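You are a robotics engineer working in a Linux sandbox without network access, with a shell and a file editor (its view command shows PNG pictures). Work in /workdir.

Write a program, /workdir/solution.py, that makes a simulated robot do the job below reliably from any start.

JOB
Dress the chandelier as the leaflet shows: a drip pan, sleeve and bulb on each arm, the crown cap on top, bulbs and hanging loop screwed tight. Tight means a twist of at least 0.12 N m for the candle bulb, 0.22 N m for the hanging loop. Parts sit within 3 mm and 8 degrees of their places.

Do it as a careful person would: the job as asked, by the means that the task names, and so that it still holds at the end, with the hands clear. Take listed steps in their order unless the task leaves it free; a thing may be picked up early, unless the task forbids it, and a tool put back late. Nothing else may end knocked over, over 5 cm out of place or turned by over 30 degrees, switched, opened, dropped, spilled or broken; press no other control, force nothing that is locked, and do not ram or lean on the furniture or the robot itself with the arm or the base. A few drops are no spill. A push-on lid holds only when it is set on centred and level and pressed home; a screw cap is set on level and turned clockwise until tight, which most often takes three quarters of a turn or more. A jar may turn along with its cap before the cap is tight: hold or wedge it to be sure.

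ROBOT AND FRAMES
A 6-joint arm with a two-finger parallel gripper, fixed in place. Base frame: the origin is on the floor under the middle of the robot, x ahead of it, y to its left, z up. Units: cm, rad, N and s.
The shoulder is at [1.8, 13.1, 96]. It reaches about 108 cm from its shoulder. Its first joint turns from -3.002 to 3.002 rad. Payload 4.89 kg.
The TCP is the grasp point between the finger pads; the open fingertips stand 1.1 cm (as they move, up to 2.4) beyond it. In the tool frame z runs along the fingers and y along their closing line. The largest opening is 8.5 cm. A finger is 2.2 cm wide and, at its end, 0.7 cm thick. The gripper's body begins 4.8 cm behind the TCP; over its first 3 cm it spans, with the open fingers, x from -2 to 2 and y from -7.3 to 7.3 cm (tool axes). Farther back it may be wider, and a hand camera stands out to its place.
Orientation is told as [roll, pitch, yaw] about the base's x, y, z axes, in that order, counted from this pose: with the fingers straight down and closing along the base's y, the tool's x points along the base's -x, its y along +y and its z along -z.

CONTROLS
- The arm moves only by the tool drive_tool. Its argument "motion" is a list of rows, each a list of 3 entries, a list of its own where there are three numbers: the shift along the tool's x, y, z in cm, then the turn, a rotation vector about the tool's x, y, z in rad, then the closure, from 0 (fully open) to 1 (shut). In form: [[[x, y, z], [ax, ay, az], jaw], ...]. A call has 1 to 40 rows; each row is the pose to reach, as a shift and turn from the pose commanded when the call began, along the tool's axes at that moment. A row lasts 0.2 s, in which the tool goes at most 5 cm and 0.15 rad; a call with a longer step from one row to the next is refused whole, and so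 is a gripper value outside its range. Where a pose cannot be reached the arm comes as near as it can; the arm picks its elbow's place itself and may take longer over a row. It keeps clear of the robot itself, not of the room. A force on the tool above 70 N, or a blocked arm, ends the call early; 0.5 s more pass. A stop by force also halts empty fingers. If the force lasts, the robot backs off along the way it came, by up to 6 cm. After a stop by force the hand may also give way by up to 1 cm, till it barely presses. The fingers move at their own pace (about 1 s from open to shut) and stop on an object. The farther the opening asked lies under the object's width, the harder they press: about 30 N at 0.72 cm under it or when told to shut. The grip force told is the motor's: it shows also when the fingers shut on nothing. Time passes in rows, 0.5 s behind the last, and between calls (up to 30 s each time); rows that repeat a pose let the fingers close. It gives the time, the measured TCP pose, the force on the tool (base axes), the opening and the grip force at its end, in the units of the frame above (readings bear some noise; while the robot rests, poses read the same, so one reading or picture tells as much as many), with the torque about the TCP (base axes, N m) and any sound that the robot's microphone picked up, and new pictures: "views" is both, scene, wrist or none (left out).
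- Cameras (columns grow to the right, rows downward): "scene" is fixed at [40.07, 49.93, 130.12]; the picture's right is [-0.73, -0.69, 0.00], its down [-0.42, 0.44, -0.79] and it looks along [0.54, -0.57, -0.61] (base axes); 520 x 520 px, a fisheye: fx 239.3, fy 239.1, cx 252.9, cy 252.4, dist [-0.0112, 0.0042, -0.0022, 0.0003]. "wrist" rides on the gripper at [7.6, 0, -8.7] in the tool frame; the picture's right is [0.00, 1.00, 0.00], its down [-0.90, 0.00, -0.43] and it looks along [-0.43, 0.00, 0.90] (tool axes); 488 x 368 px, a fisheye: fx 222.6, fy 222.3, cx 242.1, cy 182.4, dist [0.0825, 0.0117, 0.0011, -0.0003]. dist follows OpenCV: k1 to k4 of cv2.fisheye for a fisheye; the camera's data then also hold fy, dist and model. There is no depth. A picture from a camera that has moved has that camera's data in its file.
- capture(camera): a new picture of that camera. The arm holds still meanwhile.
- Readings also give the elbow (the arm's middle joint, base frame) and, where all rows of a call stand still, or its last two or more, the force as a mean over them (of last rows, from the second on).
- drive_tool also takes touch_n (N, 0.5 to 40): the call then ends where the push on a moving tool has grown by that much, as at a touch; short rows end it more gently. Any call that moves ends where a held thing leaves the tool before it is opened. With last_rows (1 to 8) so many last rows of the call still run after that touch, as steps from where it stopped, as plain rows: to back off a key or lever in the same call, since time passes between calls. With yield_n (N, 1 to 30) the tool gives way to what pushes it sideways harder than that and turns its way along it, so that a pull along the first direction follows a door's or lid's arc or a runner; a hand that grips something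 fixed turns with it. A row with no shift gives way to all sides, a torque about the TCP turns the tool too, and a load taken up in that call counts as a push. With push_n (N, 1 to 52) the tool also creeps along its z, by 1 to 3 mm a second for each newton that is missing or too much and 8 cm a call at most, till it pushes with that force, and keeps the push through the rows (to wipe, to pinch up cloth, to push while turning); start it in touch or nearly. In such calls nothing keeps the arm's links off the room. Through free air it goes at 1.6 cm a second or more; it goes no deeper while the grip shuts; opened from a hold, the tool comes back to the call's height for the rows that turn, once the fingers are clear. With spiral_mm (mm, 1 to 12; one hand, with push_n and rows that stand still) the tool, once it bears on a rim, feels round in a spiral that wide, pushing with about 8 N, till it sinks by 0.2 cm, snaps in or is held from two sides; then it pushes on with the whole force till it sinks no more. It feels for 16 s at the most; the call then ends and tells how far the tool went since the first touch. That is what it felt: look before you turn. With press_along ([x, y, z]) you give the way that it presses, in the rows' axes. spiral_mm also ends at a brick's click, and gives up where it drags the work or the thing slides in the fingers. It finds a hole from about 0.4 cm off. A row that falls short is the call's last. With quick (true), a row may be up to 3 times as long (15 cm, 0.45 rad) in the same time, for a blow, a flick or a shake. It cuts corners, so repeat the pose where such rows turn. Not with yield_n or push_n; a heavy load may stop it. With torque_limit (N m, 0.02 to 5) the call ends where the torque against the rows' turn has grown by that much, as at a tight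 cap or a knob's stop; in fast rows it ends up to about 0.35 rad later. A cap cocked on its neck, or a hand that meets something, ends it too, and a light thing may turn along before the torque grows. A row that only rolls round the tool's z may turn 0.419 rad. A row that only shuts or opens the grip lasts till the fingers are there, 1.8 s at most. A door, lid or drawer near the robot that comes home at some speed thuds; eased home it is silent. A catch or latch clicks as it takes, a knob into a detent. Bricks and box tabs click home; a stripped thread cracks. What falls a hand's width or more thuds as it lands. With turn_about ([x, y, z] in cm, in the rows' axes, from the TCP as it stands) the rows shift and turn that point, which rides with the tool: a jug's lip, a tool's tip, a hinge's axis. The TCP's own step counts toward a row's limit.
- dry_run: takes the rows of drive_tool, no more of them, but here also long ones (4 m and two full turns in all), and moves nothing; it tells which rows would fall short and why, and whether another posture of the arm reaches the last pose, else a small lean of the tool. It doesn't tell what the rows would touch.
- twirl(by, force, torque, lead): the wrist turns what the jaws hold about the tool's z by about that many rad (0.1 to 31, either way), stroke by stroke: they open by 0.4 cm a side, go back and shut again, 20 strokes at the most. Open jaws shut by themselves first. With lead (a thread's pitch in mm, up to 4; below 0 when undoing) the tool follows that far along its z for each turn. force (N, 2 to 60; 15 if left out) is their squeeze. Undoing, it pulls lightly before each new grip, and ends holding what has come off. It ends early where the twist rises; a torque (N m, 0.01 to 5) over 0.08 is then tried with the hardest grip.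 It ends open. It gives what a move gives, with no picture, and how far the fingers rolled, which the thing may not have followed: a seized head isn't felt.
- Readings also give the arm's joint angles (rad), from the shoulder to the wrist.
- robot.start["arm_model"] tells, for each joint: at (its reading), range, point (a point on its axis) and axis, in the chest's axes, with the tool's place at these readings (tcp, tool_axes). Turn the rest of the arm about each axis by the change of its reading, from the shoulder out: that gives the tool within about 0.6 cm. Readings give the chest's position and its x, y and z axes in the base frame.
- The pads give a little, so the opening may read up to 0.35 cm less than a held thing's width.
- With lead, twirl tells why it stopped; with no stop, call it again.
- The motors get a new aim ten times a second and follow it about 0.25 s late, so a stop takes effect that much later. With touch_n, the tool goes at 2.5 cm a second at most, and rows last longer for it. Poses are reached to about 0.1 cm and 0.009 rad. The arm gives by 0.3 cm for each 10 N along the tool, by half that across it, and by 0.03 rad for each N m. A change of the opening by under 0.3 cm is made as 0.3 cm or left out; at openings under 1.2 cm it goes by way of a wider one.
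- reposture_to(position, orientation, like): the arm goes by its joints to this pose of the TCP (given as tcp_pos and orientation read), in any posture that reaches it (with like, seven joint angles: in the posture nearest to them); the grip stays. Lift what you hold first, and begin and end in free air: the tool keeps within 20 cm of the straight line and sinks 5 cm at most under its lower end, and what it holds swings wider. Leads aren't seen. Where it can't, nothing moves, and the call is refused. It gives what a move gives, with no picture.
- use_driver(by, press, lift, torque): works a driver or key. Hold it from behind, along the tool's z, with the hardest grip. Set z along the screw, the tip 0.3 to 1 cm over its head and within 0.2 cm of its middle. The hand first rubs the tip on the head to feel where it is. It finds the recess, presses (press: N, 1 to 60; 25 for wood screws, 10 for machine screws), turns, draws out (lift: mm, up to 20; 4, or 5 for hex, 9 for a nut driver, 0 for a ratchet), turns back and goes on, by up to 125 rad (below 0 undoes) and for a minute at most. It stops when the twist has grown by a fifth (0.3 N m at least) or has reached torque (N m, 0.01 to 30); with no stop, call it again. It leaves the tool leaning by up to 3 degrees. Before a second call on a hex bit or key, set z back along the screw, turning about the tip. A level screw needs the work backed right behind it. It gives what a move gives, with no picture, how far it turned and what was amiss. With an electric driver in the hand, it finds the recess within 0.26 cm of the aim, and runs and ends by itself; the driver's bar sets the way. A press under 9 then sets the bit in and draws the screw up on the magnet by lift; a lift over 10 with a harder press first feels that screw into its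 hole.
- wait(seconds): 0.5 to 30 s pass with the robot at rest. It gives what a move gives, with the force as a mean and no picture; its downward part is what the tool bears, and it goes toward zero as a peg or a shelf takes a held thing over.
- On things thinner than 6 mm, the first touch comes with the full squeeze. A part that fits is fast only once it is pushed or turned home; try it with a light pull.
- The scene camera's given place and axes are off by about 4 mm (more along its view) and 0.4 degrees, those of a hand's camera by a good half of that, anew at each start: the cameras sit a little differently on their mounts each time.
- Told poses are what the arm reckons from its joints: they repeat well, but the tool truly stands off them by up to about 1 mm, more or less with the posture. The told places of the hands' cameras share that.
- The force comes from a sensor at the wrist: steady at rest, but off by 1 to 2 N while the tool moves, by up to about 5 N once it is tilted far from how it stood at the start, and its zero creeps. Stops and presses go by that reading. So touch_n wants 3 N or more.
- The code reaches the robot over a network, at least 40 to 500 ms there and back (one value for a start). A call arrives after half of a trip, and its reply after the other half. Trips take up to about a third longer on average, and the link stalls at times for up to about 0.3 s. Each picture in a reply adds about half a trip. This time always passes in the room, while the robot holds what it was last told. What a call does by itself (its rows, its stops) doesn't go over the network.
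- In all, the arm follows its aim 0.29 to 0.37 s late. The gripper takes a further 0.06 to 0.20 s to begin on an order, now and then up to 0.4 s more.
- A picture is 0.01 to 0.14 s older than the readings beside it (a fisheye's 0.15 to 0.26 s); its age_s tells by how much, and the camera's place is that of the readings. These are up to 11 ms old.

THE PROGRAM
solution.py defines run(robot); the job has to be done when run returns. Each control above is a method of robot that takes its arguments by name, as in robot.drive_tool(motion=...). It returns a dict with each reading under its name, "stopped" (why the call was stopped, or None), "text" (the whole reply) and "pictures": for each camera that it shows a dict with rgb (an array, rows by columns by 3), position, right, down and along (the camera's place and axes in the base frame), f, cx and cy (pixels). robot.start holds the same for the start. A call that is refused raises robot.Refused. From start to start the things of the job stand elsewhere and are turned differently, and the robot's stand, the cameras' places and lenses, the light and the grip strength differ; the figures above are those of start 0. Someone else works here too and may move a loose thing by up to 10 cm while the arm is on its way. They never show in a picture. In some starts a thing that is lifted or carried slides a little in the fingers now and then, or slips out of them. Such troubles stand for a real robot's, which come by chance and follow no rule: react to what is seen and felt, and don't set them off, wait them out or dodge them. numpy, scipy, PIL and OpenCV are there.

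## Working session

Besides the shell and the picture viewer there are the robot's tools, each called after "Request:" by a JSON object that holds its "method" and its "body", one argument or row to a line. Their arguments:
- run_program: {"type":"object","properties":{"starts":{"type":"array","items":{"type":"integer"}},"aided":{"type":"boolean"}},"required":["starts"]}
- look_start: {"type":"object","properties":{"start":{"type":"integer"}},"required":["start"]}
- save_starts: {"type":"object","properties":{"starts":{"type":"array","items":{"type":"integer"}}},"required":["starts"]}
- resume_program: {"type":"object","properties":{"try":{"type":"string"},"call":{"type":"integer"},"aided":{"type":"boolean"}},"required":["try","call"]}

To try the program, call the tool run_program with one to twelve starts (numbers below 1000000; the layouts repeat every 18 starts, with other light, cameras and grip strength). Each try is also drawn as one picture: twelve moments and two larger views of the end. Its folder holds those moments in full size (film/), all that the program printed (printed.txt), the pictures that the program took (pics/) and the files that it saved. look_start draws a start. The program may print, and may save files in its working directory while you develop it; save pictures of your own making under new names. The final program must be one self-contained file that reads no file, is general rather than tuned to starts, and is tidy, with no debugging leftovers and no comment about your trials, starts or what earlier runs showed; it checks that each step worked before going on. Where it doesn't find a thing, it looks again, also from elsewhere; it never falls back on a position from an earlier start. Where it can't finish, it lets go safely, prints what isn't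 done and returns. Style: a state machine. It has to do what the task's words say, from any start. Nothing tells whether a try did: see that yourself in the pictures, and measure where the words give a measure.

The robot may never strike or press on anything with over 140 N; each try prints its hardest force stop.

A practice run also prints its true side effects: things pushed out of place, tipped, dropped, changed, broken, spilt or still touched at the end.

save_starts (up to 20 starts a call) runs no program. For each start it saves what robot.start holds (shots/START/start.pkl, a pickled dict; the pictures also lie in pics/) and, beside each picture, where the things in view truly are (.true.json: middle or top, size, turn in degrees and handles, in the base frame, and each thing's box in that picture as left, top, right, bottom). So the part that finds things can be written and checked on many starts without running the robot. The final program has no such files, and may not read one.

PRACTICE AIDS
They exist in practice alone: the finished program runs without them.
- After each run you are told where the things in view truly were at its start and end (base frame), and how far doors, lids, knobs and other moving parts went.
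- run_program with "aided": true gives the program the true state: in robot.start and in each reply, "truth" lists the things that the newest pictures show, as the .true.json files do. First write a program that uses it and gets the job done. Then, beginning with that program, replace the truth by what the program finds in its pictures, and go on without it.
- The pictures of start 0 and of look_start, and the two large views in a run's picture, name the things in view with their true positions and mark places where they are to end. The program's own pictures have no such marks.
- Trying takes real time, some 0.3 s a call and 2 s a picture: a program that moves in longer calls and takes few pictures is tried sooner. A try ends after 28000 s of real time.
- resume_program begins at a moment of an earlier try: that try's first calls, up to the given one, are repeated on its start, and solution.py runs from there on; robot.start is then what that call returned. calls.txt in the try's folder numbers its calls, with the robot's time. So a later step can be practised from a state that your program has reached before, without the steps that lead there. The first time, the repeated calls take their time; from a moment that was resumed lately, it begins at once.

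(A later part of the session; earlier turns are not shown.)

```bash
cd /workdir/runs/017_start11; grep -n "^==" log.txt | wc -l; grep -A1 -m1 -n seat log.txt; awk '/^== choose/{c++} c==1||c==2' log.txt | cut -c1-220; grep cpu log.txt
```

```text
83
22:   seat [ 0.15  0.14 -0.11] [-1.29  1.48  3.01] chandelier [ 61.61 -15.06  74.  ] loose 14 pics 18 awkward []
23-   cpu 8
== choose call 38 clock 87.0  fitted 0
== approach call 38 clock 87.0 drip pan fitted 0
   pick aside=False cost 0.6 h 1.3 w 5.55 pitch 0 open 7.3 at [ 80.53 -22.07  74.96]
   #39 n3 [ 68.14 -26.33 108.98] e [-0.03  0.02 -0.02] [2 0 2] F [-0.6  0.4  0.8] T [-0.08 -0.07  0.02] w 7.44 0.1 
   #40 n34 [ 80.44 -22.03  82.23] e [-0.09  0.04 -0.  ] [-2 -3  2] F [0.  0.3 0.8] T [-0.07  0.    0.01] w 7.44 0.1 
   fit pic19 drip pan match 0.83 seen 1.00 at [ 80.65 -22.    74.8 ] moved [0.12 0.08 0.  ] [-0. -0.  0.] T[80.4, -22.0, 74.8] 155.0 0 d=[-0.25 -0.   -0.  ]
   #42 n19 touch_n=8 [ 80.66 -22.04  76.25] e [ 0.01 -0.04  0.01] [3 6 4] F [-0.2  0.2  0.8] T [-0.04 -0.03 -0.01] w 7.44 0.1 
== grip call 42 clock 107.5 drip pan fitted 0
   fit pic20 drip pan match 0.70 seen 1.00 at [ 80.56 -21.97  74.8 ] moved [-0.09  0.03  0.  ] [-0. -0. -0.] T[80.4, -22.0, 74.8] 155.0 0 d=[-0.16 -0.03 -0.  ]
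   #44 n3 touch_n=8 [ 80.6  -21.95  76.27] e [0.04 0.02 0.03] [-2 -3 -5] F [0.1 0.2 0.8] T [-0.04  0.02  0.01] w 7.44 0.0 
   #45 n3 [ 80.6  -21.96  76.28] e [0.04 0.01 0.04] [-2 -3 -5] F [0.3 0.3 1.1] T [-0.04  0.04  0.01] w 5.39 16.5 
   #46 n14 touch_n=15 [ 80.55 -21.94  82.31] e [-0.01  0.03 -0.03] [-2 -3 -5] F [ 0.4  0.2 -0.3] T [-0.06  0.07 -0.02] w 5.39 16.0 
== carry call 46 clock 115.4 drip pan fitted 0
   #47 n22 [75.03 -5.7  94.78] e [0.05 0.09 0.02] [-2  0  0] F [0.2 0.1 0.2] T [-0.03  0.03 -0.03] w 5.39 15.8 
== align call 47 clock 120.7 drip pan fitted 0
   fit pic21 drip pan match 0.73 seen 0.69 at [75.   -5.66 93.34] moved [0.02 0.03 0.04] [-0.2 -0.7  0. ] T[74.9, -5.7, 93.3] 155.0 0 d=[-0.1  -0.04 -0.04]
   fit pic21 socket match 0.76 seen 1.00 at [71.54 -5.11 74.01] moved [0.04 0.05 0.01] [ 0.  0. -0.] 
   #49 n4 [71.61 -5.19 93.1 ] e [ 0.02 -0.04 -0.02] [ 1 -4 -9] F [0.6 0.  0.3] T [-0.01  0.08 -0.01] w 5.39 16.1 
== insert call 49 clock 122.6 drip pan fitted 0
   #50 n3 [71.52 -5.14 92.44] e [-0.07  0.01 -0.08] [ 1 -4  0] F [-0.4  0.4  0.7] T [-0.09 -0.05 -0.01] w 5.39 16.2 
   #51 n18 touch_n=6 [71.57 -5.13 90.6 ] e [-0.02  0.02  0.08] [5 4 9] F [0.1 0.1 0.5] T [-0.03  0.01 -0.01] w 5.39 15.6 
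   #52 n16 touch_n=7 [71.59 -5.12 86.2 ] e [0.   0.03 0.02] [5 4 9] F [0.2 0.2 0.7] T [-0.06  0.04  0.  ] w 5.39 15.8 
   #53 n3 [71.59 -5.11 86.2 ] e [0.   0.04 0.02] [-1  8  9] F [0.4 0.4 1.2] T [-0.08  0.05 -0.02] w 7.15 0.1 
   #54 n13 touch_n=15 [71.64 -5.17 91.24] e [ 0.01 -0.01  0.06] [-1  8  9] F [0.3 0.2 0.6] T [-0.03  0.04 -0.01] w 7.15 0.1 
== check call 54 clock 137.8 drip pan fitted 1
   fit pic22 drip pan match 0.89 seen 0.82 at [71.48 -5.07 83.79] moved [-0.02  0.09  0.19] [ 0.1 -0.4 -0. ] T[71.4, -5.1, 83.6] 155.0 0 d=[-0.08 -0.03 -0.19]
== choose call 55 clock 137.8 drip pan fitted 1
== approach call 55 clock 137.8 drip pan fitted 1
   pick aside=False cost 0.6 h 1.3 w 5.55 pitch 0 open 7.3 at [49.29 31.53 74.96]
   #56 n3 [71.64 -5.17 91.22] e [ 0.01 -0.01  0.04] [-1  8  9] F [-0.1  0.2  0.5] T [-0.04 -0.02 -0.02] w 7.44 0.0 
   #57 n7 [71.67 -5.07 98.22] e [0.04 0.09 0.04] [-1  8  9] F [ 0.3 -0.2 -0.3] T [ 0.02  0.05 -0.03] w 7.44 0.1 
   #58 n39 [54.45 27.69 83.99] e [-0.18 -0.02  0.18] [-3  6  5] F [0.4 0.4 0.6] T [-0.06  0.06  0.  ] w 7.44 0.1 
   #59 n8 [49.09 31.45 81.9 ] e [-0.2  -0.08  0.17] [-5  4  9] F [0.4 0.1 1. ] T [-0.05  0.07 -0.02] w 7.44 0.1 
   fit pic23 drip pan match 0.85 seen 1.00 at [49.25 31.64 74.8 ] moved [-0.04  0.1   0.  ] [-0. -0.  0.] T[49.3, 31.5, 74.8] 3.0 0 d=[ 0.05 -0.14 -0.  ]
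   #61 n17 touch_n=8 [49.23 31.67 76.2 ] e [-0.02  0.03 -0.03] [ 2 -1 -1] F [0.  0.5 0.7] T [-0.09  0.01 -0.01] w 7.44 0.0 
== grip call 61 clock 157.4 drip pan fitted 1
   fit pic24 drip pan match 0.61 seen 1.00 at [49.27 31.65 74.8 ] moved [0.01 0.02 0.  ] [ 0. -0.  0.] T[49.3, 31.5, 74.8] 3.0 0 d=[ 0.03 -0.15 -0.  ]
   #63 n3 [49.24 31.67 76.22] e [-0.01  0.03 -0.01] [ 2 -2 -1] F [-0.1  0.1  1.1] T [-0.05  0.   -0.02] w 5.43 18.1 
   #64 n14 touch_n=15 [49.24 31.65 82.33] e [-0.01  0.01 -0.  ] [ 2 -1 -1] F [-0.2  0.3 -0.6] T [-0.06 -0.01 -0.03] w 5.43 17.6 
== carry call 64 clock 163.2 drip pan fitted 1
   #65 n32 [53.   11.82 89.2 ] e [-0.04 -0.09 -0.13] [ 3  1 -3] F [0.3 0.7 0.1] T [-0.13  0.07  0.  ] w 5.43 16.9 
   #66 n33 [48.01 -5.26 94.53] e [-0.16 -0.1  -0.17] [ 4 -2 -3] F [ 0.2  0.6 -0.2] T [-0.11  0.02 -0.03] w 5.43 17.4 
== align call 66 clock 177.9 drip pan fitted 1
   fit pic25 drip pan match 0.70 seen 0.69 at [48.18 -5.25 93.04] moved [ 0.13  0.01 -0.07] [0.  0.5 0. ] T[48.1, -5.2, 93.1] 43.0 0 d=[-0.08  0.05  0.06]
   fit pic25 socket match 0.76 seen 1.00 at [51.69 -5.16 74.  ] moved [-0.01  0.    0.  ] [ 0. -0. -0.] 
   #68 n4 [51.54 -5.16 93.1 ] e [ 0.03  0.01 -0.07] [-2  2  0] F [-0.3  0.3  0.3] T [-0.05 -0.03 -0.02] w 5.43 17.7 
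== insert call 68 clock 179.8 drip pan fitted 1
   #69 n3 [51.55 -5.16 92.61] e [0.04 0.01 0.04] [ 5 -2  0] F [-0.1  0.4  0.3] T [-0.05  0.   -0.03] w 5.43 17.6 
   #70 n19 touch_n=6 [51.49 -5.17 90.57] e [-0.02 -0.    0.  ] [-2  4 -1] F [-0.2  0.3  0.7] T [-0.07 -0.03 -0.01] w 5.43 17.2 
   #71 n16 touch_n=7 [51.46 -5.13 86.13] e [-0.05  0.04  0.01] [-2  4 -1] F [-0.3  0.   0.4] T [-0.02 -0.06  0.  ] w 5.43 18.0 
   #72 n3 [51.46 -5.13 86.13] e [-0.05  0.04  0.01] [-2  4 -1] F [-0.2  0.3  0.9] T [-0.07 -0.04  0.  ] w 7.15 0.1 
   #73 n13 touch_n=15 [51.43 -5.11 91.07] e [-0.03  0.06 -0.05] [-2  4 -1] F [-0.4 -0.1  0.1] T [ 0.   -0.07 -0.03] w 7.15 0.2 
== check call 73 clock 195.2 drip pan fitted 2
   fit pic26 drip pan match 0.85 seen 0.82 at [51.78 -5.14 83.77] moved [0.07 0.03 0.17] [ 0.2  0.6 -0. ] T[51.7, -5.1, 83.6] 44.0 0 d=[-0.08  0.04 -0.17]
   cpu 8
```

```bash
cd /workdir/runs/017_start11; awk '/^== align/{p=1} /^== (choose|survey|screw)/{p=0} p' log.txt | sed -n '30,150p' | cut -c1-200
```

```text
   #90 n3 [ 51.7  -24.82  92.55] e [ 0.03 -0.04  0.02] [ 3 -5 -1] F [0.  0.  0.5] T [-0.04 -0.01 -0.01] w 5.61 17.4 
   #91 n18 touch_n=6 [ 51.67 -24.76  90.76] e [-0.    0.02  0.23] [-5  3  0] F [-0.9  0.5  5.4] T [0.01 0.05 0.  ] w 5.61 17.8 
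   #92 n16 touch_n=7 [ 51.71 -24.79  86.18] e [ 0.04 -0.01  0.03] [-5  3  0] F [0.  0.6 0.6] T [-0.1  -0.01 -0.01] w 5.61 17.2 
   #93 n3 [ 51.71 -24.79  86.18] e [ 0.04 -0.01  0.03] [-5  3  0] F [-0.1  0.1  0.9] T [-0.04 -0.02 -0.01] w 7.19 0.0 
   #94 n13 touch_n=15 [ 51.74 -24.67  91.15] e [0.05 0.02 0.01] [-5  3  0] F [0.1 0.  0.1] T [-0.02  0.01 -0.02] w 7.19 0.1 
== check call 94 clock 255.1 drip pan fitted 3
   fit pic30 drip pan match 0.89 seen 0.83 at [ 51.7  -24.91  83.75] moved [-0.    0.05  0.15] [ 0.1 -0.3  0. ] T[51.6, -24.8, 83.6] 78.0 0 d=[-0.1   0.11 -0.15]
== align call 108 clock 300.7 drip pan fitted 3
   fit pic33 drip pan match 0.72 seen 0.71 at [ 70.31 -21.8   93.3 ] moved [ 0.04 -0.02  0.01] [0.5 0.2 0. ] T[70.3, -21.8, 93.3] 32.0 1 d=[-0.01 -0.   -0.  ]
   fit pic33 socket match 0.69 seen 1.00 at [ 71.49 -24.93  74.  ] moved [-0.02  0.03  0.  ] [0. 0. 0.] 
   #110 n4 [ 71.38 -24.74  93.25] e [-0.03  0.08  0.03] [-2 -1  1] F [-0.8  1.  -0.1] T [-0.18 -0.09  0.  ] w 5.48 17.8 
== insert call 110 clock 302.6 drip pan fitted 3
   #111 n4 [ 71.47 -24.8   92.57] e [ 0.06  0.02 -0.05] [-2 -1  1] F [-0.9  0.9  0.4] T [-0.13 -0.13  0.01] w 5.48 17.2 
   #112 n18 touch_n=6 [ 71.42 -24.84  90.66] e [ 0.01 -0.02  0.04] [-2 -1  1] F [-0.2  0.7  0.4] T [-0.09 -0.04 -0.02] w 5.48 17.6 
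   #113 n16 touch_n=7 [ 71.38 -24.84  86.3 ] e [-0.03 -0.02  0.05] [4 4 1] F [-0.7  0.5  0.4] T [-0.07 -0.07  0.02] w 5.48 17.6 
   #114 n3 [ 71.38 -24.84  86.3 ] e [-0.03 -0.02  0.05] [4 4 1] F [-0.5  0.7  0.9] T [-0.08 -0.05  0.01] w 7.19 0.1 
   #115 n13 touch_n=15 [ 71.02 -23.93  91.7 ] e [-0.06 -0.03  0.04] [4 4 1] F [-0.8  0.4  0.3] T [-0.06 -0.12 -0.01] w 7.19 0.1 
== check call 115 clock 318.0 drip pan fitted 4
   fit pic34 drip pan match 0.91 seen 0.83 at [ 71.51 -24.94  83.79] moved [-0.    0.01  0.19] [-0.   0.2  0. ] T[71.4, -24.9, 83.6] 34.0 0 d=[-0.11  0.04 -0.19]
== align call 128 clock 355.8 candle sleeve fitted 4
   fit pic37 candle sleeve match 0.64 seen 0.68 at [68.57 -6.93 95.91] moved [ 0.12  0.02 -0.06] [ 0.2 -0.5 -0. ] T[68.6, -6.8, 96.0] -20.0 0 d=[0.03 0.13 0.09]
   fit pic37 socket match 0.28 seen 1.00 at [71.5  -5.17 74.  ] moved [-0.   -0.01  0.  ] [0. 0. 0.] 
   #130 n4 [71.56 -5.12 98.23] e [ 0.02 -0.01  0.03] [ 4 -1  1] F [0.2 0.  1. ] T [-0.01  0.02 -0.02] w 2.49 17.8 
== insert call 130 clock 357.8 candle sleeve fitted 4
   #131 n4 [71.53 -5.13 97.62] e [-0.01 -0.02  0.02] [5 2 0] F [0.5 0.  1.4] T [-0.02  0.03  0.01] w 2.49 17.9 
   #132 n18 touch_n=6 [71.53 -5.08 95.67] e [-0.01  0.03  0.07] [-7 -1  1] F [0.6 0.  1.2] T [-0.02  0.05 -0.02] w 2.49 17.3 
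   #133 n18 touch_n=7 [71.5  -5.13 90.54] e [-0.04 -0.02  0.03] [-8  1 -1] F [-5.4 -0.2  3.6] T [-0.03  0.02  0.  ] w 2.49 17.4 
   #134 n3 [71.49 -5.13 90.53] e [-0.05 -0.02  0.02] [-7 -1  1] F [-0.1 -0.1  1.4] T [-0.01 -0.03 -0.01] w 4.07 0.1 
   #135 n12 touch_n=15 [72.36 -4.67 95.47] e [ 0.03 -0.01  0.04] [-7 -1  1] F [ 0.7 -0.1  0.6] T [-0.01  0.05 -0.04] w 4.07 0.0 
== check call 135 clock 373.8 candle sleeve fitted 5
   fit pic38 candle sleeve match 0.88 seen 1.00 at [71.52 -5.22 86.84] moved [-0.   -0.07  0.14] [-0.2  0.4 -0. ] T[71.4, -5.1, 86.7] -21.0 0 d=[-0.12  0.12 -0.14]
== align call 149 clock 423.4 candle sleeve fitted 5
   fit pic41 candle sleeve match 0.93 seen 0.59 at [53.52 -2.15 95.9 ] moved [ 0.03 -0.04 -0.08] [-0.1 -0.  -0. ] T[53.3, -2.3, 96.0] 110.0 0 d=[-0.22 -0.15  0.1 ]
   fit pic41 socket match 0.34 seen 1.00 at [51.72 -5.13 74.  ] moved [0.01 0.03 0.  ] [ 0. -0. -0.] 
   #151 n4 [51.46 -5.52 96.55] e [ 0.01 -0.01 -0.01] [-3 -2  0] F [-0.2 -0.9 -1. ] T [ 0.21 -0.04  0.02] w 2.44 15.2 
== insert call 151 clock 425.3 candle sleeve fitted 5
   #152 n3 [51.49 -5.52 95.94] e [ 0.04 -0.01 -0.02] [ 7  1 -1] F [-0.2 -1.1 -0.8] T [ 0.23 -0.04  0.02] w 2.44 16.1 
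   #153 n18 touch_n=6 [51.5  -5.53 95.87] e [ 0.05 -0.02  1.91] [4 1 0] F [-0.5 -0.6 -0.2] T [ 0.17 -0.12  0.  ] w 2.44 15.6 stopped in row 5: the force on the tool changed by as much as was asked; th
   #154 n8 [53.21 -2.52 98.08] e [-0.04 -0.    0.  ] [ 0 -5  3] F [-0.8 -1.  -1.1] T [ 0.23 -0.15 -0.03] w 2.44 15.5 
== align call 154 clock 430.8 candle sleeve fitted 5
   fit pic42 candle sleeve match 0.93 seen 0.59 at [53.49 -2.16 95.93] moved [ 0.02  0.03 -0.02] [ 0.2 -0.  -0. ] T[53.3, -2.3, 96.0] 110.0 0 d=[-0.19 -0.14  0.07]
   fit pic42 socket match 0.32 seen 1.00 at [51.71 -5.12 74.  ] moved [0.   0.04 0.  ] [ 0. -0. -0.] 
   #156 n4 [51.46 -5.46 96.57] e [ 0.02  0.06 -0.01] [ 0  7 -1] F [ 0.1 -0.6 -1. ] T [0.16 0.   0.01] w 2.44 15.7 
== insert call 156 clock 432.7 candle sleeve fitted 5
   #157 n3 [51.41 -5.53 95.99] e [-0.03 -0.01  0.01] [-7  1 -1] F [-0.6 -0.5 -1. ] T [ 0.17 -0.1  -0.01] w 2.44 15.8 
   #158 n18 touch_n=6 [51.4  -5.56 95.9 ] e [-0.04 -0.04  1.92] [-4 -2 -1] F [-0.5 -0.6 -0.1] T [ 0.13 -0.08 -0.02] w 2.44 15.0 stopped in row 5: the force on the tool changed by as much as was asked;
   #159 n8 [53.25 -2.45 98.08] e [-0.    0.07  0.  ] [ 7 -1  2] F [-0.6 -1.2 -1.1] T [ 0.25 -0.1   0.  ] w 2.44 15.9 
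== align call 159 clock 438.2 candle sleeve fitted 5
   fit pic43 candle sleeve match 0.94 seen 0.59 at [53.52 -2.08 95.95] moved [-0.01 -0.01  0.02] [-0.1  0.1 -0. ] T[53.3, -2.3, 96.0] 110.0 1 d=[-0.22 -0.22  0.05]
   fit pic43 socket match 0.31 seen 1.00 at [51.71 -5.14 74.  ] moved [0.01 0.03 0.  ] [ 0. -0.  0.] 
   #161 n4 [51.42 -5.59 96.56] e [-0.02 -0.07 -0.  ] [-4  1 -1] F [ 0.  -0.7 -1.3] T [ 0.21 -0.03  0.03] w 2.44 15.9 
== insert call 161 clock 440.3 candle sleeve fitted 5
   #162 n4 [51.45 -5.55 95.96] e [ 0.01 -0.03 -0.  ] [-6 -1  0] F [ 0.  -1.1 -0.7] T [ 0.21 -0.03  0.04] w 2.44 16.0 
   #163 n18 touch_n=6 [51.42 -5.57 95.89] e [-0.02 -0.05  1.93] [1 3 0] F [-0.3 -1.  -0.8] T [ 0.23 -0.09  0.  ] w 2.44 15.7 stopped in row 5: the force on the tool changed by as much as was asked; th
   #164 n8 [53.25 -2.42 98.1 ] e [-0.    0.1   0.02] [1 2 2] F [-0.3 -0.8 -1.2] T [ 0.2  -0.09  0.01] w 2.44 15.2 
== align call 164 clock 446.0 candle sleeve fitted 5
   fit pic44 candle sleeve match 0.94 seen 0.59 at [53.52 -2.07 95.95] moved [ 0.02 -0.01 -0.01] [-0. -0. -0.] T[53.3, -2.2, 96.1] 110.0 0 d=[-0.22 -0.13  0.15]
   fit pic44 socket match 0.30 seen 1.00 at [51.7  -5.14 74.  ] moved [-0.    0.02  0.  ] [ 0. -0. -0.] 
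   #166 n4 [51.44 -5.55 96.59] e [ 0.01 -0.04  0.01] [-5 -4 -2] F [-0.1 -0.5 -1.1] T [ 0.18 -0.04  0.03] w 2.44 16.3 
== insert call 166 clock 447.9 candle sleeve fitted 5
   #167 n4 [51.45 -5.54 95.91] e [ 0.02 -0.03 -0.07] [ 4 -2  0] F [-0.3 -1.  -1. ] T [ 0.22 -0.09  0.03] w 2.44 15.5 
   #168 n18 touch_n=6 [51.44 -5.55 95.87] e [ 0.01 -0.04  1.89] [ 4 -2  0] F [-0.3 -0.5 -0.2] T [ 0.15 -0.1  -0.01] w 2.44 15.9 stopped in row 5: the force on the tool changed by as much as was asked;
   #169 n8 [53.21 -2.46 98.07] e [-0.04  0.06 -0.01] [-5  1  0] F [-0.6 -0.9 -1.2] T [ 0.21 -0.11  0.02] w 2.44 15.3 
!! MISHAP insert Mishap('the candle sleeve does not go on')
== recover call 169 clock 453.6 candle sleeve fitted 5
== carry call 169 clock 453.6 candle sleeve fitted 5
   #170 n39 [55.57  9.68 88.94] e [-0.03  0.06 -0.03] [1 5 0] F [-0.3 -0.1 -0.1] T [ 0.   -0.05  0.  ] w 2.44 16.1 
   #171 n36 [54.75 24.07 85.75] e [-0.06  0.04 -0.03] [0 6 3] F [-2.   1.2 -1.2] T [-0.2  -0.29  0.02] w 2.44 15.8 
== set_down call 171 clock 470.3 candle sleeve fitted 5
   #172 n14 touch_n=6 [54.79 24.06 80.78] e [-0.02  0.03  0.  ] [0 6 3] F [-2.2  1.8 -0.7] T [-0.25 -0.27  0.02] w 2.44 15.8 
   #173 n14 touch_n=5 [54.76 24.06 79.62] e [-0.05  0.03  0.14] [1 5 3] F [-1.9  1.4  0.3] T [-0.16 -0.25  0.01] w 2.44 15.9 stopped in row 14: the force on the tool changed by as much as was asked; t
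   #174 n3 [54.76 24.06 79.63] e [0.   0.   0.01] [0 0 0] F [-1.8  1.5 -0.9] T [-0.22 -0.23 -0.01] w 4.07 0.0 
   #175 n14 touch_n=15 [52.67 25.83 84.4 ] e [ 0.   -0.01  0.02] [0 0 0] F [-2.   1.1 -1.5] T [-0.21 -0.3   0.01] w 4.07 0.1 
   fit pic45 candle sleeve match 0.94 seen 1.00 at [55.02 23.9  77.63] moved [-0.03  0.17 -0.  ] [ 0. -0.  0.] T[54.8, 23.9, 77.5] 10.0 0 d=[-0.22  0.   -0.13]
== align call 185 clock 514.2 candle sleeve fitted 5
   fit pic48 candle sleeve match 0.75 seen 0.66 at [52.32 -1.74 96.  ] moved [ 0.06 -0.05 -0.03] [-0.2 -0.1  0. ] T[52.2, -1.8, 96.0] 96.0 0 d=[-0.12 -0.06 -0.  ]
   fit pic48 socket match 0.44 seen 1.00 at [51.73 -5.12 74.  ] moved [0.02 0.04 0.  ] [0. 0. 0.] 
   #187 n4 [51.65 -5.36 98.15] e [ 0.   -0.09 -0.01] [-1 -2  0] F [ 0.  -0.4 -0.4] T [ 0.07 -0.01  0.  ] w 2.35 17.7 
== insert call 187 clock 516.1 candle sleeve fitted 5
   #188 n3 [51.61 -5.19 97.61] e [-0.04  0.08  0.05] [-1 -2  0] F [ 0.  -0.3  0.2] T [ 0.02  0.   -0.01] w 2.35 17.5 
   #189 n19 touch_n=6 [51.66 -5.22 95.53] e [ 0.01  0.05 -0.03] [-1 -2  0] F [ 0.  -0.7  0.5] T [0.09 0.   0.  ] w 2.35 17.0 
   #190 n18 touch_n=7 [51.67 -5.24 90.48] e [ 0.02  0.03 -0.02] [-1 -2  0] F [ 0.3 -0.3  0.4] T [ 0.02  0.05 -0.02] w 2.35 17.6 
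   #191 n3 [51.67 -5.24 90.49] e [ 0.02  0.03 -0.01] [ 4  4 -1] F [ 0.3 -0.6  0.3] T [ 0.06  0.04 -0.02] w 4.07 0.0 
   #192 n12 touch_n=15 [51.55 -6.15 95.37] e [ 0.05 -0.01 -0.05] [ 4  4 -1] F [-0.1 -0.3 -0.4] T [ 0.07 -0.01 -0.03] w 4.07 0.1 
== check call 192 clock 531.7 candle sleeve fitted 6
   fit pic49 candle sleeve match 0.66 seen 1.00 at [51.73 -5.18 86.49] moved [ 0.02  0.01 -0.21] [ 0.5 -0.  -0. ] T[51.6, -5.1, 86.7] 98.0 0 d=[-0.13  0.08  0.21]
== align call 205 clock 570.0 candle sleeve fitted 6
   fit pic52 candle sleeve match 0.52 seen 0.68 at [ 53.59 -21.98  95.93] moved [ 0.05  0.   -0.01] [ 0.2 -0.2  0. ] T[53.5, -22.0, 96.0] -169.0 1 d=[-0.09 -0.02  0.07]
   fit pic52 socket match 0.28 seen 1.00 at [ 51.73 -24.94  74.  ] moved [0.02 0.02 0.  ] [-0.  0.  0.] 
   #207 n4 [ 51.58 -25.05  98.2 ] e [-0.03  0.02  0.02] [-2  0 -1] F [ 0.1 -0.2 -0.1] T [0.03 0.02 0.  ] w 2.49 17.1 
== insert call 207 clock 571.9 candle sleeve fitted 6
   #208 n4 [ 51.68 -25.12  97.62] e [ 0.07 -0.05  0.04] [-2  0 -1] F [-0.4 -0.3 -0.2] T [ 0.04 -0.07 -0.03] w 2.49 17.2 
   #209 n19 touch_n=6 [ 51.68 -25.12  97.59] e [ 0.07 -0.05  2.01] [-2  0 -1] F [-0.1 -0.5  0.3] T [ 0.05 -0.04 -0.02] w 2.49 17.8 stopped in row 4: the force on the tool changed by as much as was ask
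   #210 n8 [ 53.38 -22.07  99.78] e [-0.01 -0.01  0.02] [ 3 -2  3] F [ 0.  -0.8 -0.4] T [ 0.12 -0.01  0.  ] w 2.49 17.8 
== align call 210 clock 577.5 candle sleeve fitted 6
   fit pic53 candle sleeve match 0.62 seen 0.69 at [ 53.52 -21.96  96.02] moved [ 0.04 -0.01 -0.02] [ 0.1 -0.1  0. ] T[53.4, -22.0, 96.0] -169.0 1 d=[-0.12 -0.04 -0.02]
   fit pic53 socket match 0.25 seen 1.00 at [ 51.73 -24.94  74.  ] moved [0.02 0.02 0.  ] [-0.  0.  0.] 
   #212 n4 [ 51.53 -25.    98.17] e [-0.06  0.04 -0.03] [ 0 -3  0] F [-0.1  0.   0. ] T [0.   0.01 0.01] w 2.49 17.6 
== insert call 212 clock 579.4 candle sleeve fitted 6
   #213 n3 [ 51.61 -25.04  97.58] e [ 0.02  0.   -0.02] [6 4 0] F [-0.2 -0.2  0. ] T [ 0.02 -0.04 -0.03] w 2.49 17.5 
   #214 n18 touch_n=6 [ 51.58 -25.06  95.68] e [-0.01 -0.02  0.08] [2 1 1] F [0.9 2.2 0.6] T [ 0.2  -0.01  0.01] w 2.49 17.0 
   #215 n18 touch_n=7 [ 51.63 -25.02  90.62] e [0.04 0.02 0.09] [0 0 1] F [-0.4  4.4  1. ] T [ 0.12 -0.07  0.  ] w 2.49 17.5 
   #216 n3 [ 51.63 -25.01  90.62] e [0.04 0.03 0.09] [-2  0  0] F [-0.3 -0.7  0. ] T [ 0.1  -0.06 -0.01] w 4.07 0.1 
   #217 n12 touch_n=15 [ 51.22 -25.84  95.52] e [ 0.04 -0.06  0.06] [-2  0  0] F [-0.3 -0.4 -0.8] T [ 0.08 -0.05 -0.02] w 4.07 0.1 
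== check call 217 clock 595.2 candle sleeve fitted 7
   fit pic54 candle sleeve match 0.89 seen 1.00 at [ 51.72 -24.88  86.81] moved [0.01 0.11 0.11] [0.5 0.1 0. ] T[51.6, -24.9, 86.7] -170.0 0 d=[-0.12 -0.02 -0.11]
== align call 232 clock 644.2 candle sleeve fitted 7
   fit pic57 candle sleeve match 0.74 seen 0.63 at [ 68.23 -25.54  96.11] moved [ 0.15  0.02 -0.04] [ 0.2 -0.9  0. ] T[68.3, -25.5, 96.0] -149.0 0 d=[ 0.07  0.04 -0.11]
   fit pic57 socket match 0.39 seen 1.00 at [ 71.46 -24.97  74.01] moved [-0.05 -0.01  0.01] [ 0. -0. -0.] 
   #234 n4 [ 71.55 -24.89  98.16] e [-0.05  0.04 -0.01] [0 0 0] F [0.7 0.  0.4] T [-0.05  0.08 -0.02] w 2.31 17.5 
== insert call 234 clock 646.1 candle sleeve fitted 7
   #235 n3 [ 71.6  -24.94  97.56] e [-0.   -0.01 -0.01] [0 0 0] F [1.3 0.1 0.9] T [-0.04  0.16 -0.01] w 2.31 17.3 
   #236 n18 touch_n=6 [ 71.54 -24.92  95.53] e [-0.06  0.01 -0.04] [0 0 0] F [1.  0.5 0.5] T [-0.11  0.15 -0.01] w 2.31 17.8 
   #237 n18 touch_n=7 [ 71.54 -24.92  93.  ] e [-0.06  0.01  2.5 ] [0 6 1] F [0.5 0.  0.1] T [-0.02  0.12 -0.03] w 2.31 17.2 stopped in row 11: the force on the tool changed by as much as was asked; t
   #238 n3 [ 71.68 -24.9   93.02] e [0.14 0.02 0.02] [0 0 0] F [0.8 0.  0.3] T [-0.05  0.09 -0.01] w 4.11 0.0 
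   #239 n12 touch_n=15 [ 72.58 -24.8   97.88] e [ 0.08 -0.05 -0.02] [0 0 0] F [1.2 0.2 0.1] T [-0.04  0.16 -0.02] w 4.11 0.0 
== check call 239 clock 660.0 candle sleeve fitted 8
   fit pic58 candle sleeve match 0.91 seen 1.00 at [ 71.47 -25.02  86.82] moved [-0.04 -0.07  0.12] [-0.2  0.1 -0. ] T[71.4, -24.9, 86.7] -143.0 0 d=[-0.07  0.12 -0.12]
== align call 252 clock 700.0 candle bulb fitted 8
   fit pic61 candle bulb match 0.36 seen 0.47 at [72.11 -1.68 97.77] moved [ 0.   -0.03 -0.02] [-0.2  0.   0. ] T[72.1, -1.7, 97.7] -102.0 1 d=[-0.01 -0.02 -0.07]
   fit pic61 sleeved socket match 0.77 seen 0.77 at [71.5  -5.16 73.98] moved [-0.01 -0.   -0.02] [ 0. -0.  0.] 
```

```bash
cd /workdir/dev; ls; wc -l src/*.py; cat build.sh; cat patch.py
```

```text
base.py
build.sh
bundle.py
cam.py
e1.py
e_survey.py
kin.py
lib.py
m.png
m2.png
mock0.py
mont.py
o1.txt
o2.txt
p0.py
p1.py
p2.py
p3.py
p4.py
p5.py
p6.py
par.sh
patch.py
sheet.py
sheet_scene0.png
sheet_scene1.png
sheet_wrist0.png
sheet_wrist1.png
shots.py
src
st1.py
survey_prog.py
t.py
t1.py
t2.py
t3.py
t4.py
t5.py
t6.py
t7.py
truth.py
v1.py
  171 src/10_head.py
   41 src/20_hand.py
  138 src/30_shapes.py
  192 src/40_view.py
  136 src/50_world.py
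  290 src/55_plan.py
   54 src/60_arm.py
  334 src/70_job.py
 1356 total
#!/bin/bash
cd /workdir/dev
python3 - "$@" <<'P'
import glob,sys
s='\n\n\n'.join(open(f).read().strip('\n') for f in sorted(glob.glob('src/*.py')))+'\n'
if len(sys.argv)>1:s+=open('patch.py').read()+f'PATIENCE = {sys.argv[1]}\n'
open('../solution.py','w').write(s);compile(s,'s','exec');print(s.count('\n'),'lines')
P


# ================= development only
import pickle, sys, time, traceback
np.set_printoptions(precision=2, suppress=True, linewidth=250)
_log = open('log.txt', 'w'); _rec = []; _S = dict(pic=0, call=0, state='', truth=None, clock=0, job=None)
def L(*a): print(*a, file=_log, flush=True)
class _Robot:
    def __init__(s, r): s.r, s.start, s.Refused = r, r.start, r.Refused
    def __getattr__(s, n):
        def f(**k):
            rep = getattr(s.r, n)(**k); _S['call'] += 1; _S['rep'] = rep
            if rep.get('truth'): _S['truth'] = rep['truth']
            if 'clock' in rep: _S['clock'] = rep['clock']
            if rep.get('sound'): L('   SOUND', rep['sound'])
            if n == 'capture': _S['pic'] += 1; _S['picture'] = rep['pictures']['wrist']
            return rep
        return f
def _truth(name, p):
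    c = [t for t in _S['truth'] or [] if t['name'] == name]
    if not c: return ''
    t = min(c, key=lambda t: np.linalg.norm(t['centre'] - p)); return f"T{t['centre']} {t['yaw']} {t['tilt']} d={t['centre'] - p}"
_MID = {'drip pan': .8, 'candle sleeve': 3.55, 'candle bulb': 4.85, 'crown cap': .75, 'hanging loop': 3.}
_send = Arm.send
def send(self, poses, **k):
    ok = _send(self, poses, **k)
    L(f"   #{_S['call']} n{len(poses)}", *[f'{a}={b}' for a, b in k.items()], self.pose.p, 'e', self.pose.p - poses[-1].p, (1000 * turn_of(self.pose.R @ poses[-1].R.T)).round().astype(int), 'F', self.force, 'T', self.torque, 'w', self.opening, self.squeeze, (self.stopped or '')[:160])
    return ok
Arm.send = send
_fit = fit
def fit(shape, pose, views, *a, **k):
    f = _fit(shape, pose, views, *a, **k)
    if _S['state'] != 'survey':
        m = UP * _MID.get(shape.name, 0)
        L(f"   fit pic{_S['pic']} {shape.name} match {f.match:.2f} seen {f.seen:.2f} at", f.pose.apply(m), 'moved', f.pose.p - pose.p, np.degrees(turn_of(f.pose.R @ pose.R.T)).round(1), _truth(shape.name, f.pose.apply(m)))
        _rec[-1]['fits'].append((shape.name, tuple(pose), tuple(f.pose)))
    return f
_look = Job.look
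def look(self):
    v = _look(self); p = dict(_S['picture']); p['rgb'] = cv2.imencode('.png', p['rgb'])[1]
    _rec.append(dict(pic=p, state=_S['state'], tool=tuple(self.arm.pose), w=self.arm.opening, seat=tuple(self.seat), blue=v.blue, fits=[], truth=_S['truth'], call=_S['call'],
                     held=self.held and tuple(self.held), things=[(t.shape.name, tuple(t.pose)) for t in self.world.things()]))
    return v
Job.look = look
def step(self, state):
    _S['state'] = n = state.__name__; t = time.process_time()
    L(f"== {n} call {_S['call']} clock {_S['clock']}", self.thing.shape.name if self.thing else '', f'fitted {len(self.world.fitted)}')
    if n == 'approach': p = self.pick; L(f'   pick aside={self.aside} cost {p.cost:.1f} h {p.grip.frame.p[2]} w {p.grip.width} pitch {p.pitch:.0f} open {p.opening:.1f} at', p.thing.middle)
    try: r = state()
    except Exception as e: L('!! MISHAP', n, repr(e)); raise
    if n == 'survey':
        L('   seat', self.seat.p, 1000 * turn_of(self.seat.R), 'chandelier', self.world.chandelier.pose.p, 'loose', len(self.world.loose), 'pics', _S['pic'], 'awkward', [(t.shape.name, t.middle) for t in self.awkward])
    if time.process_time() - t > 3: L(f'   cpu {time.process_time() - t:.0f}')
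    return r
Job.step = step
def run(robot):
    Job.PATIENCE = PATIENCE
    try: Job(_Robot(robot)).run()
    except Exception: L(traceback.format_exc()); print(traceback.format_exc()[-600:])
    pickle.dump(_rec, open('rec.pkl', 'wb'))
```

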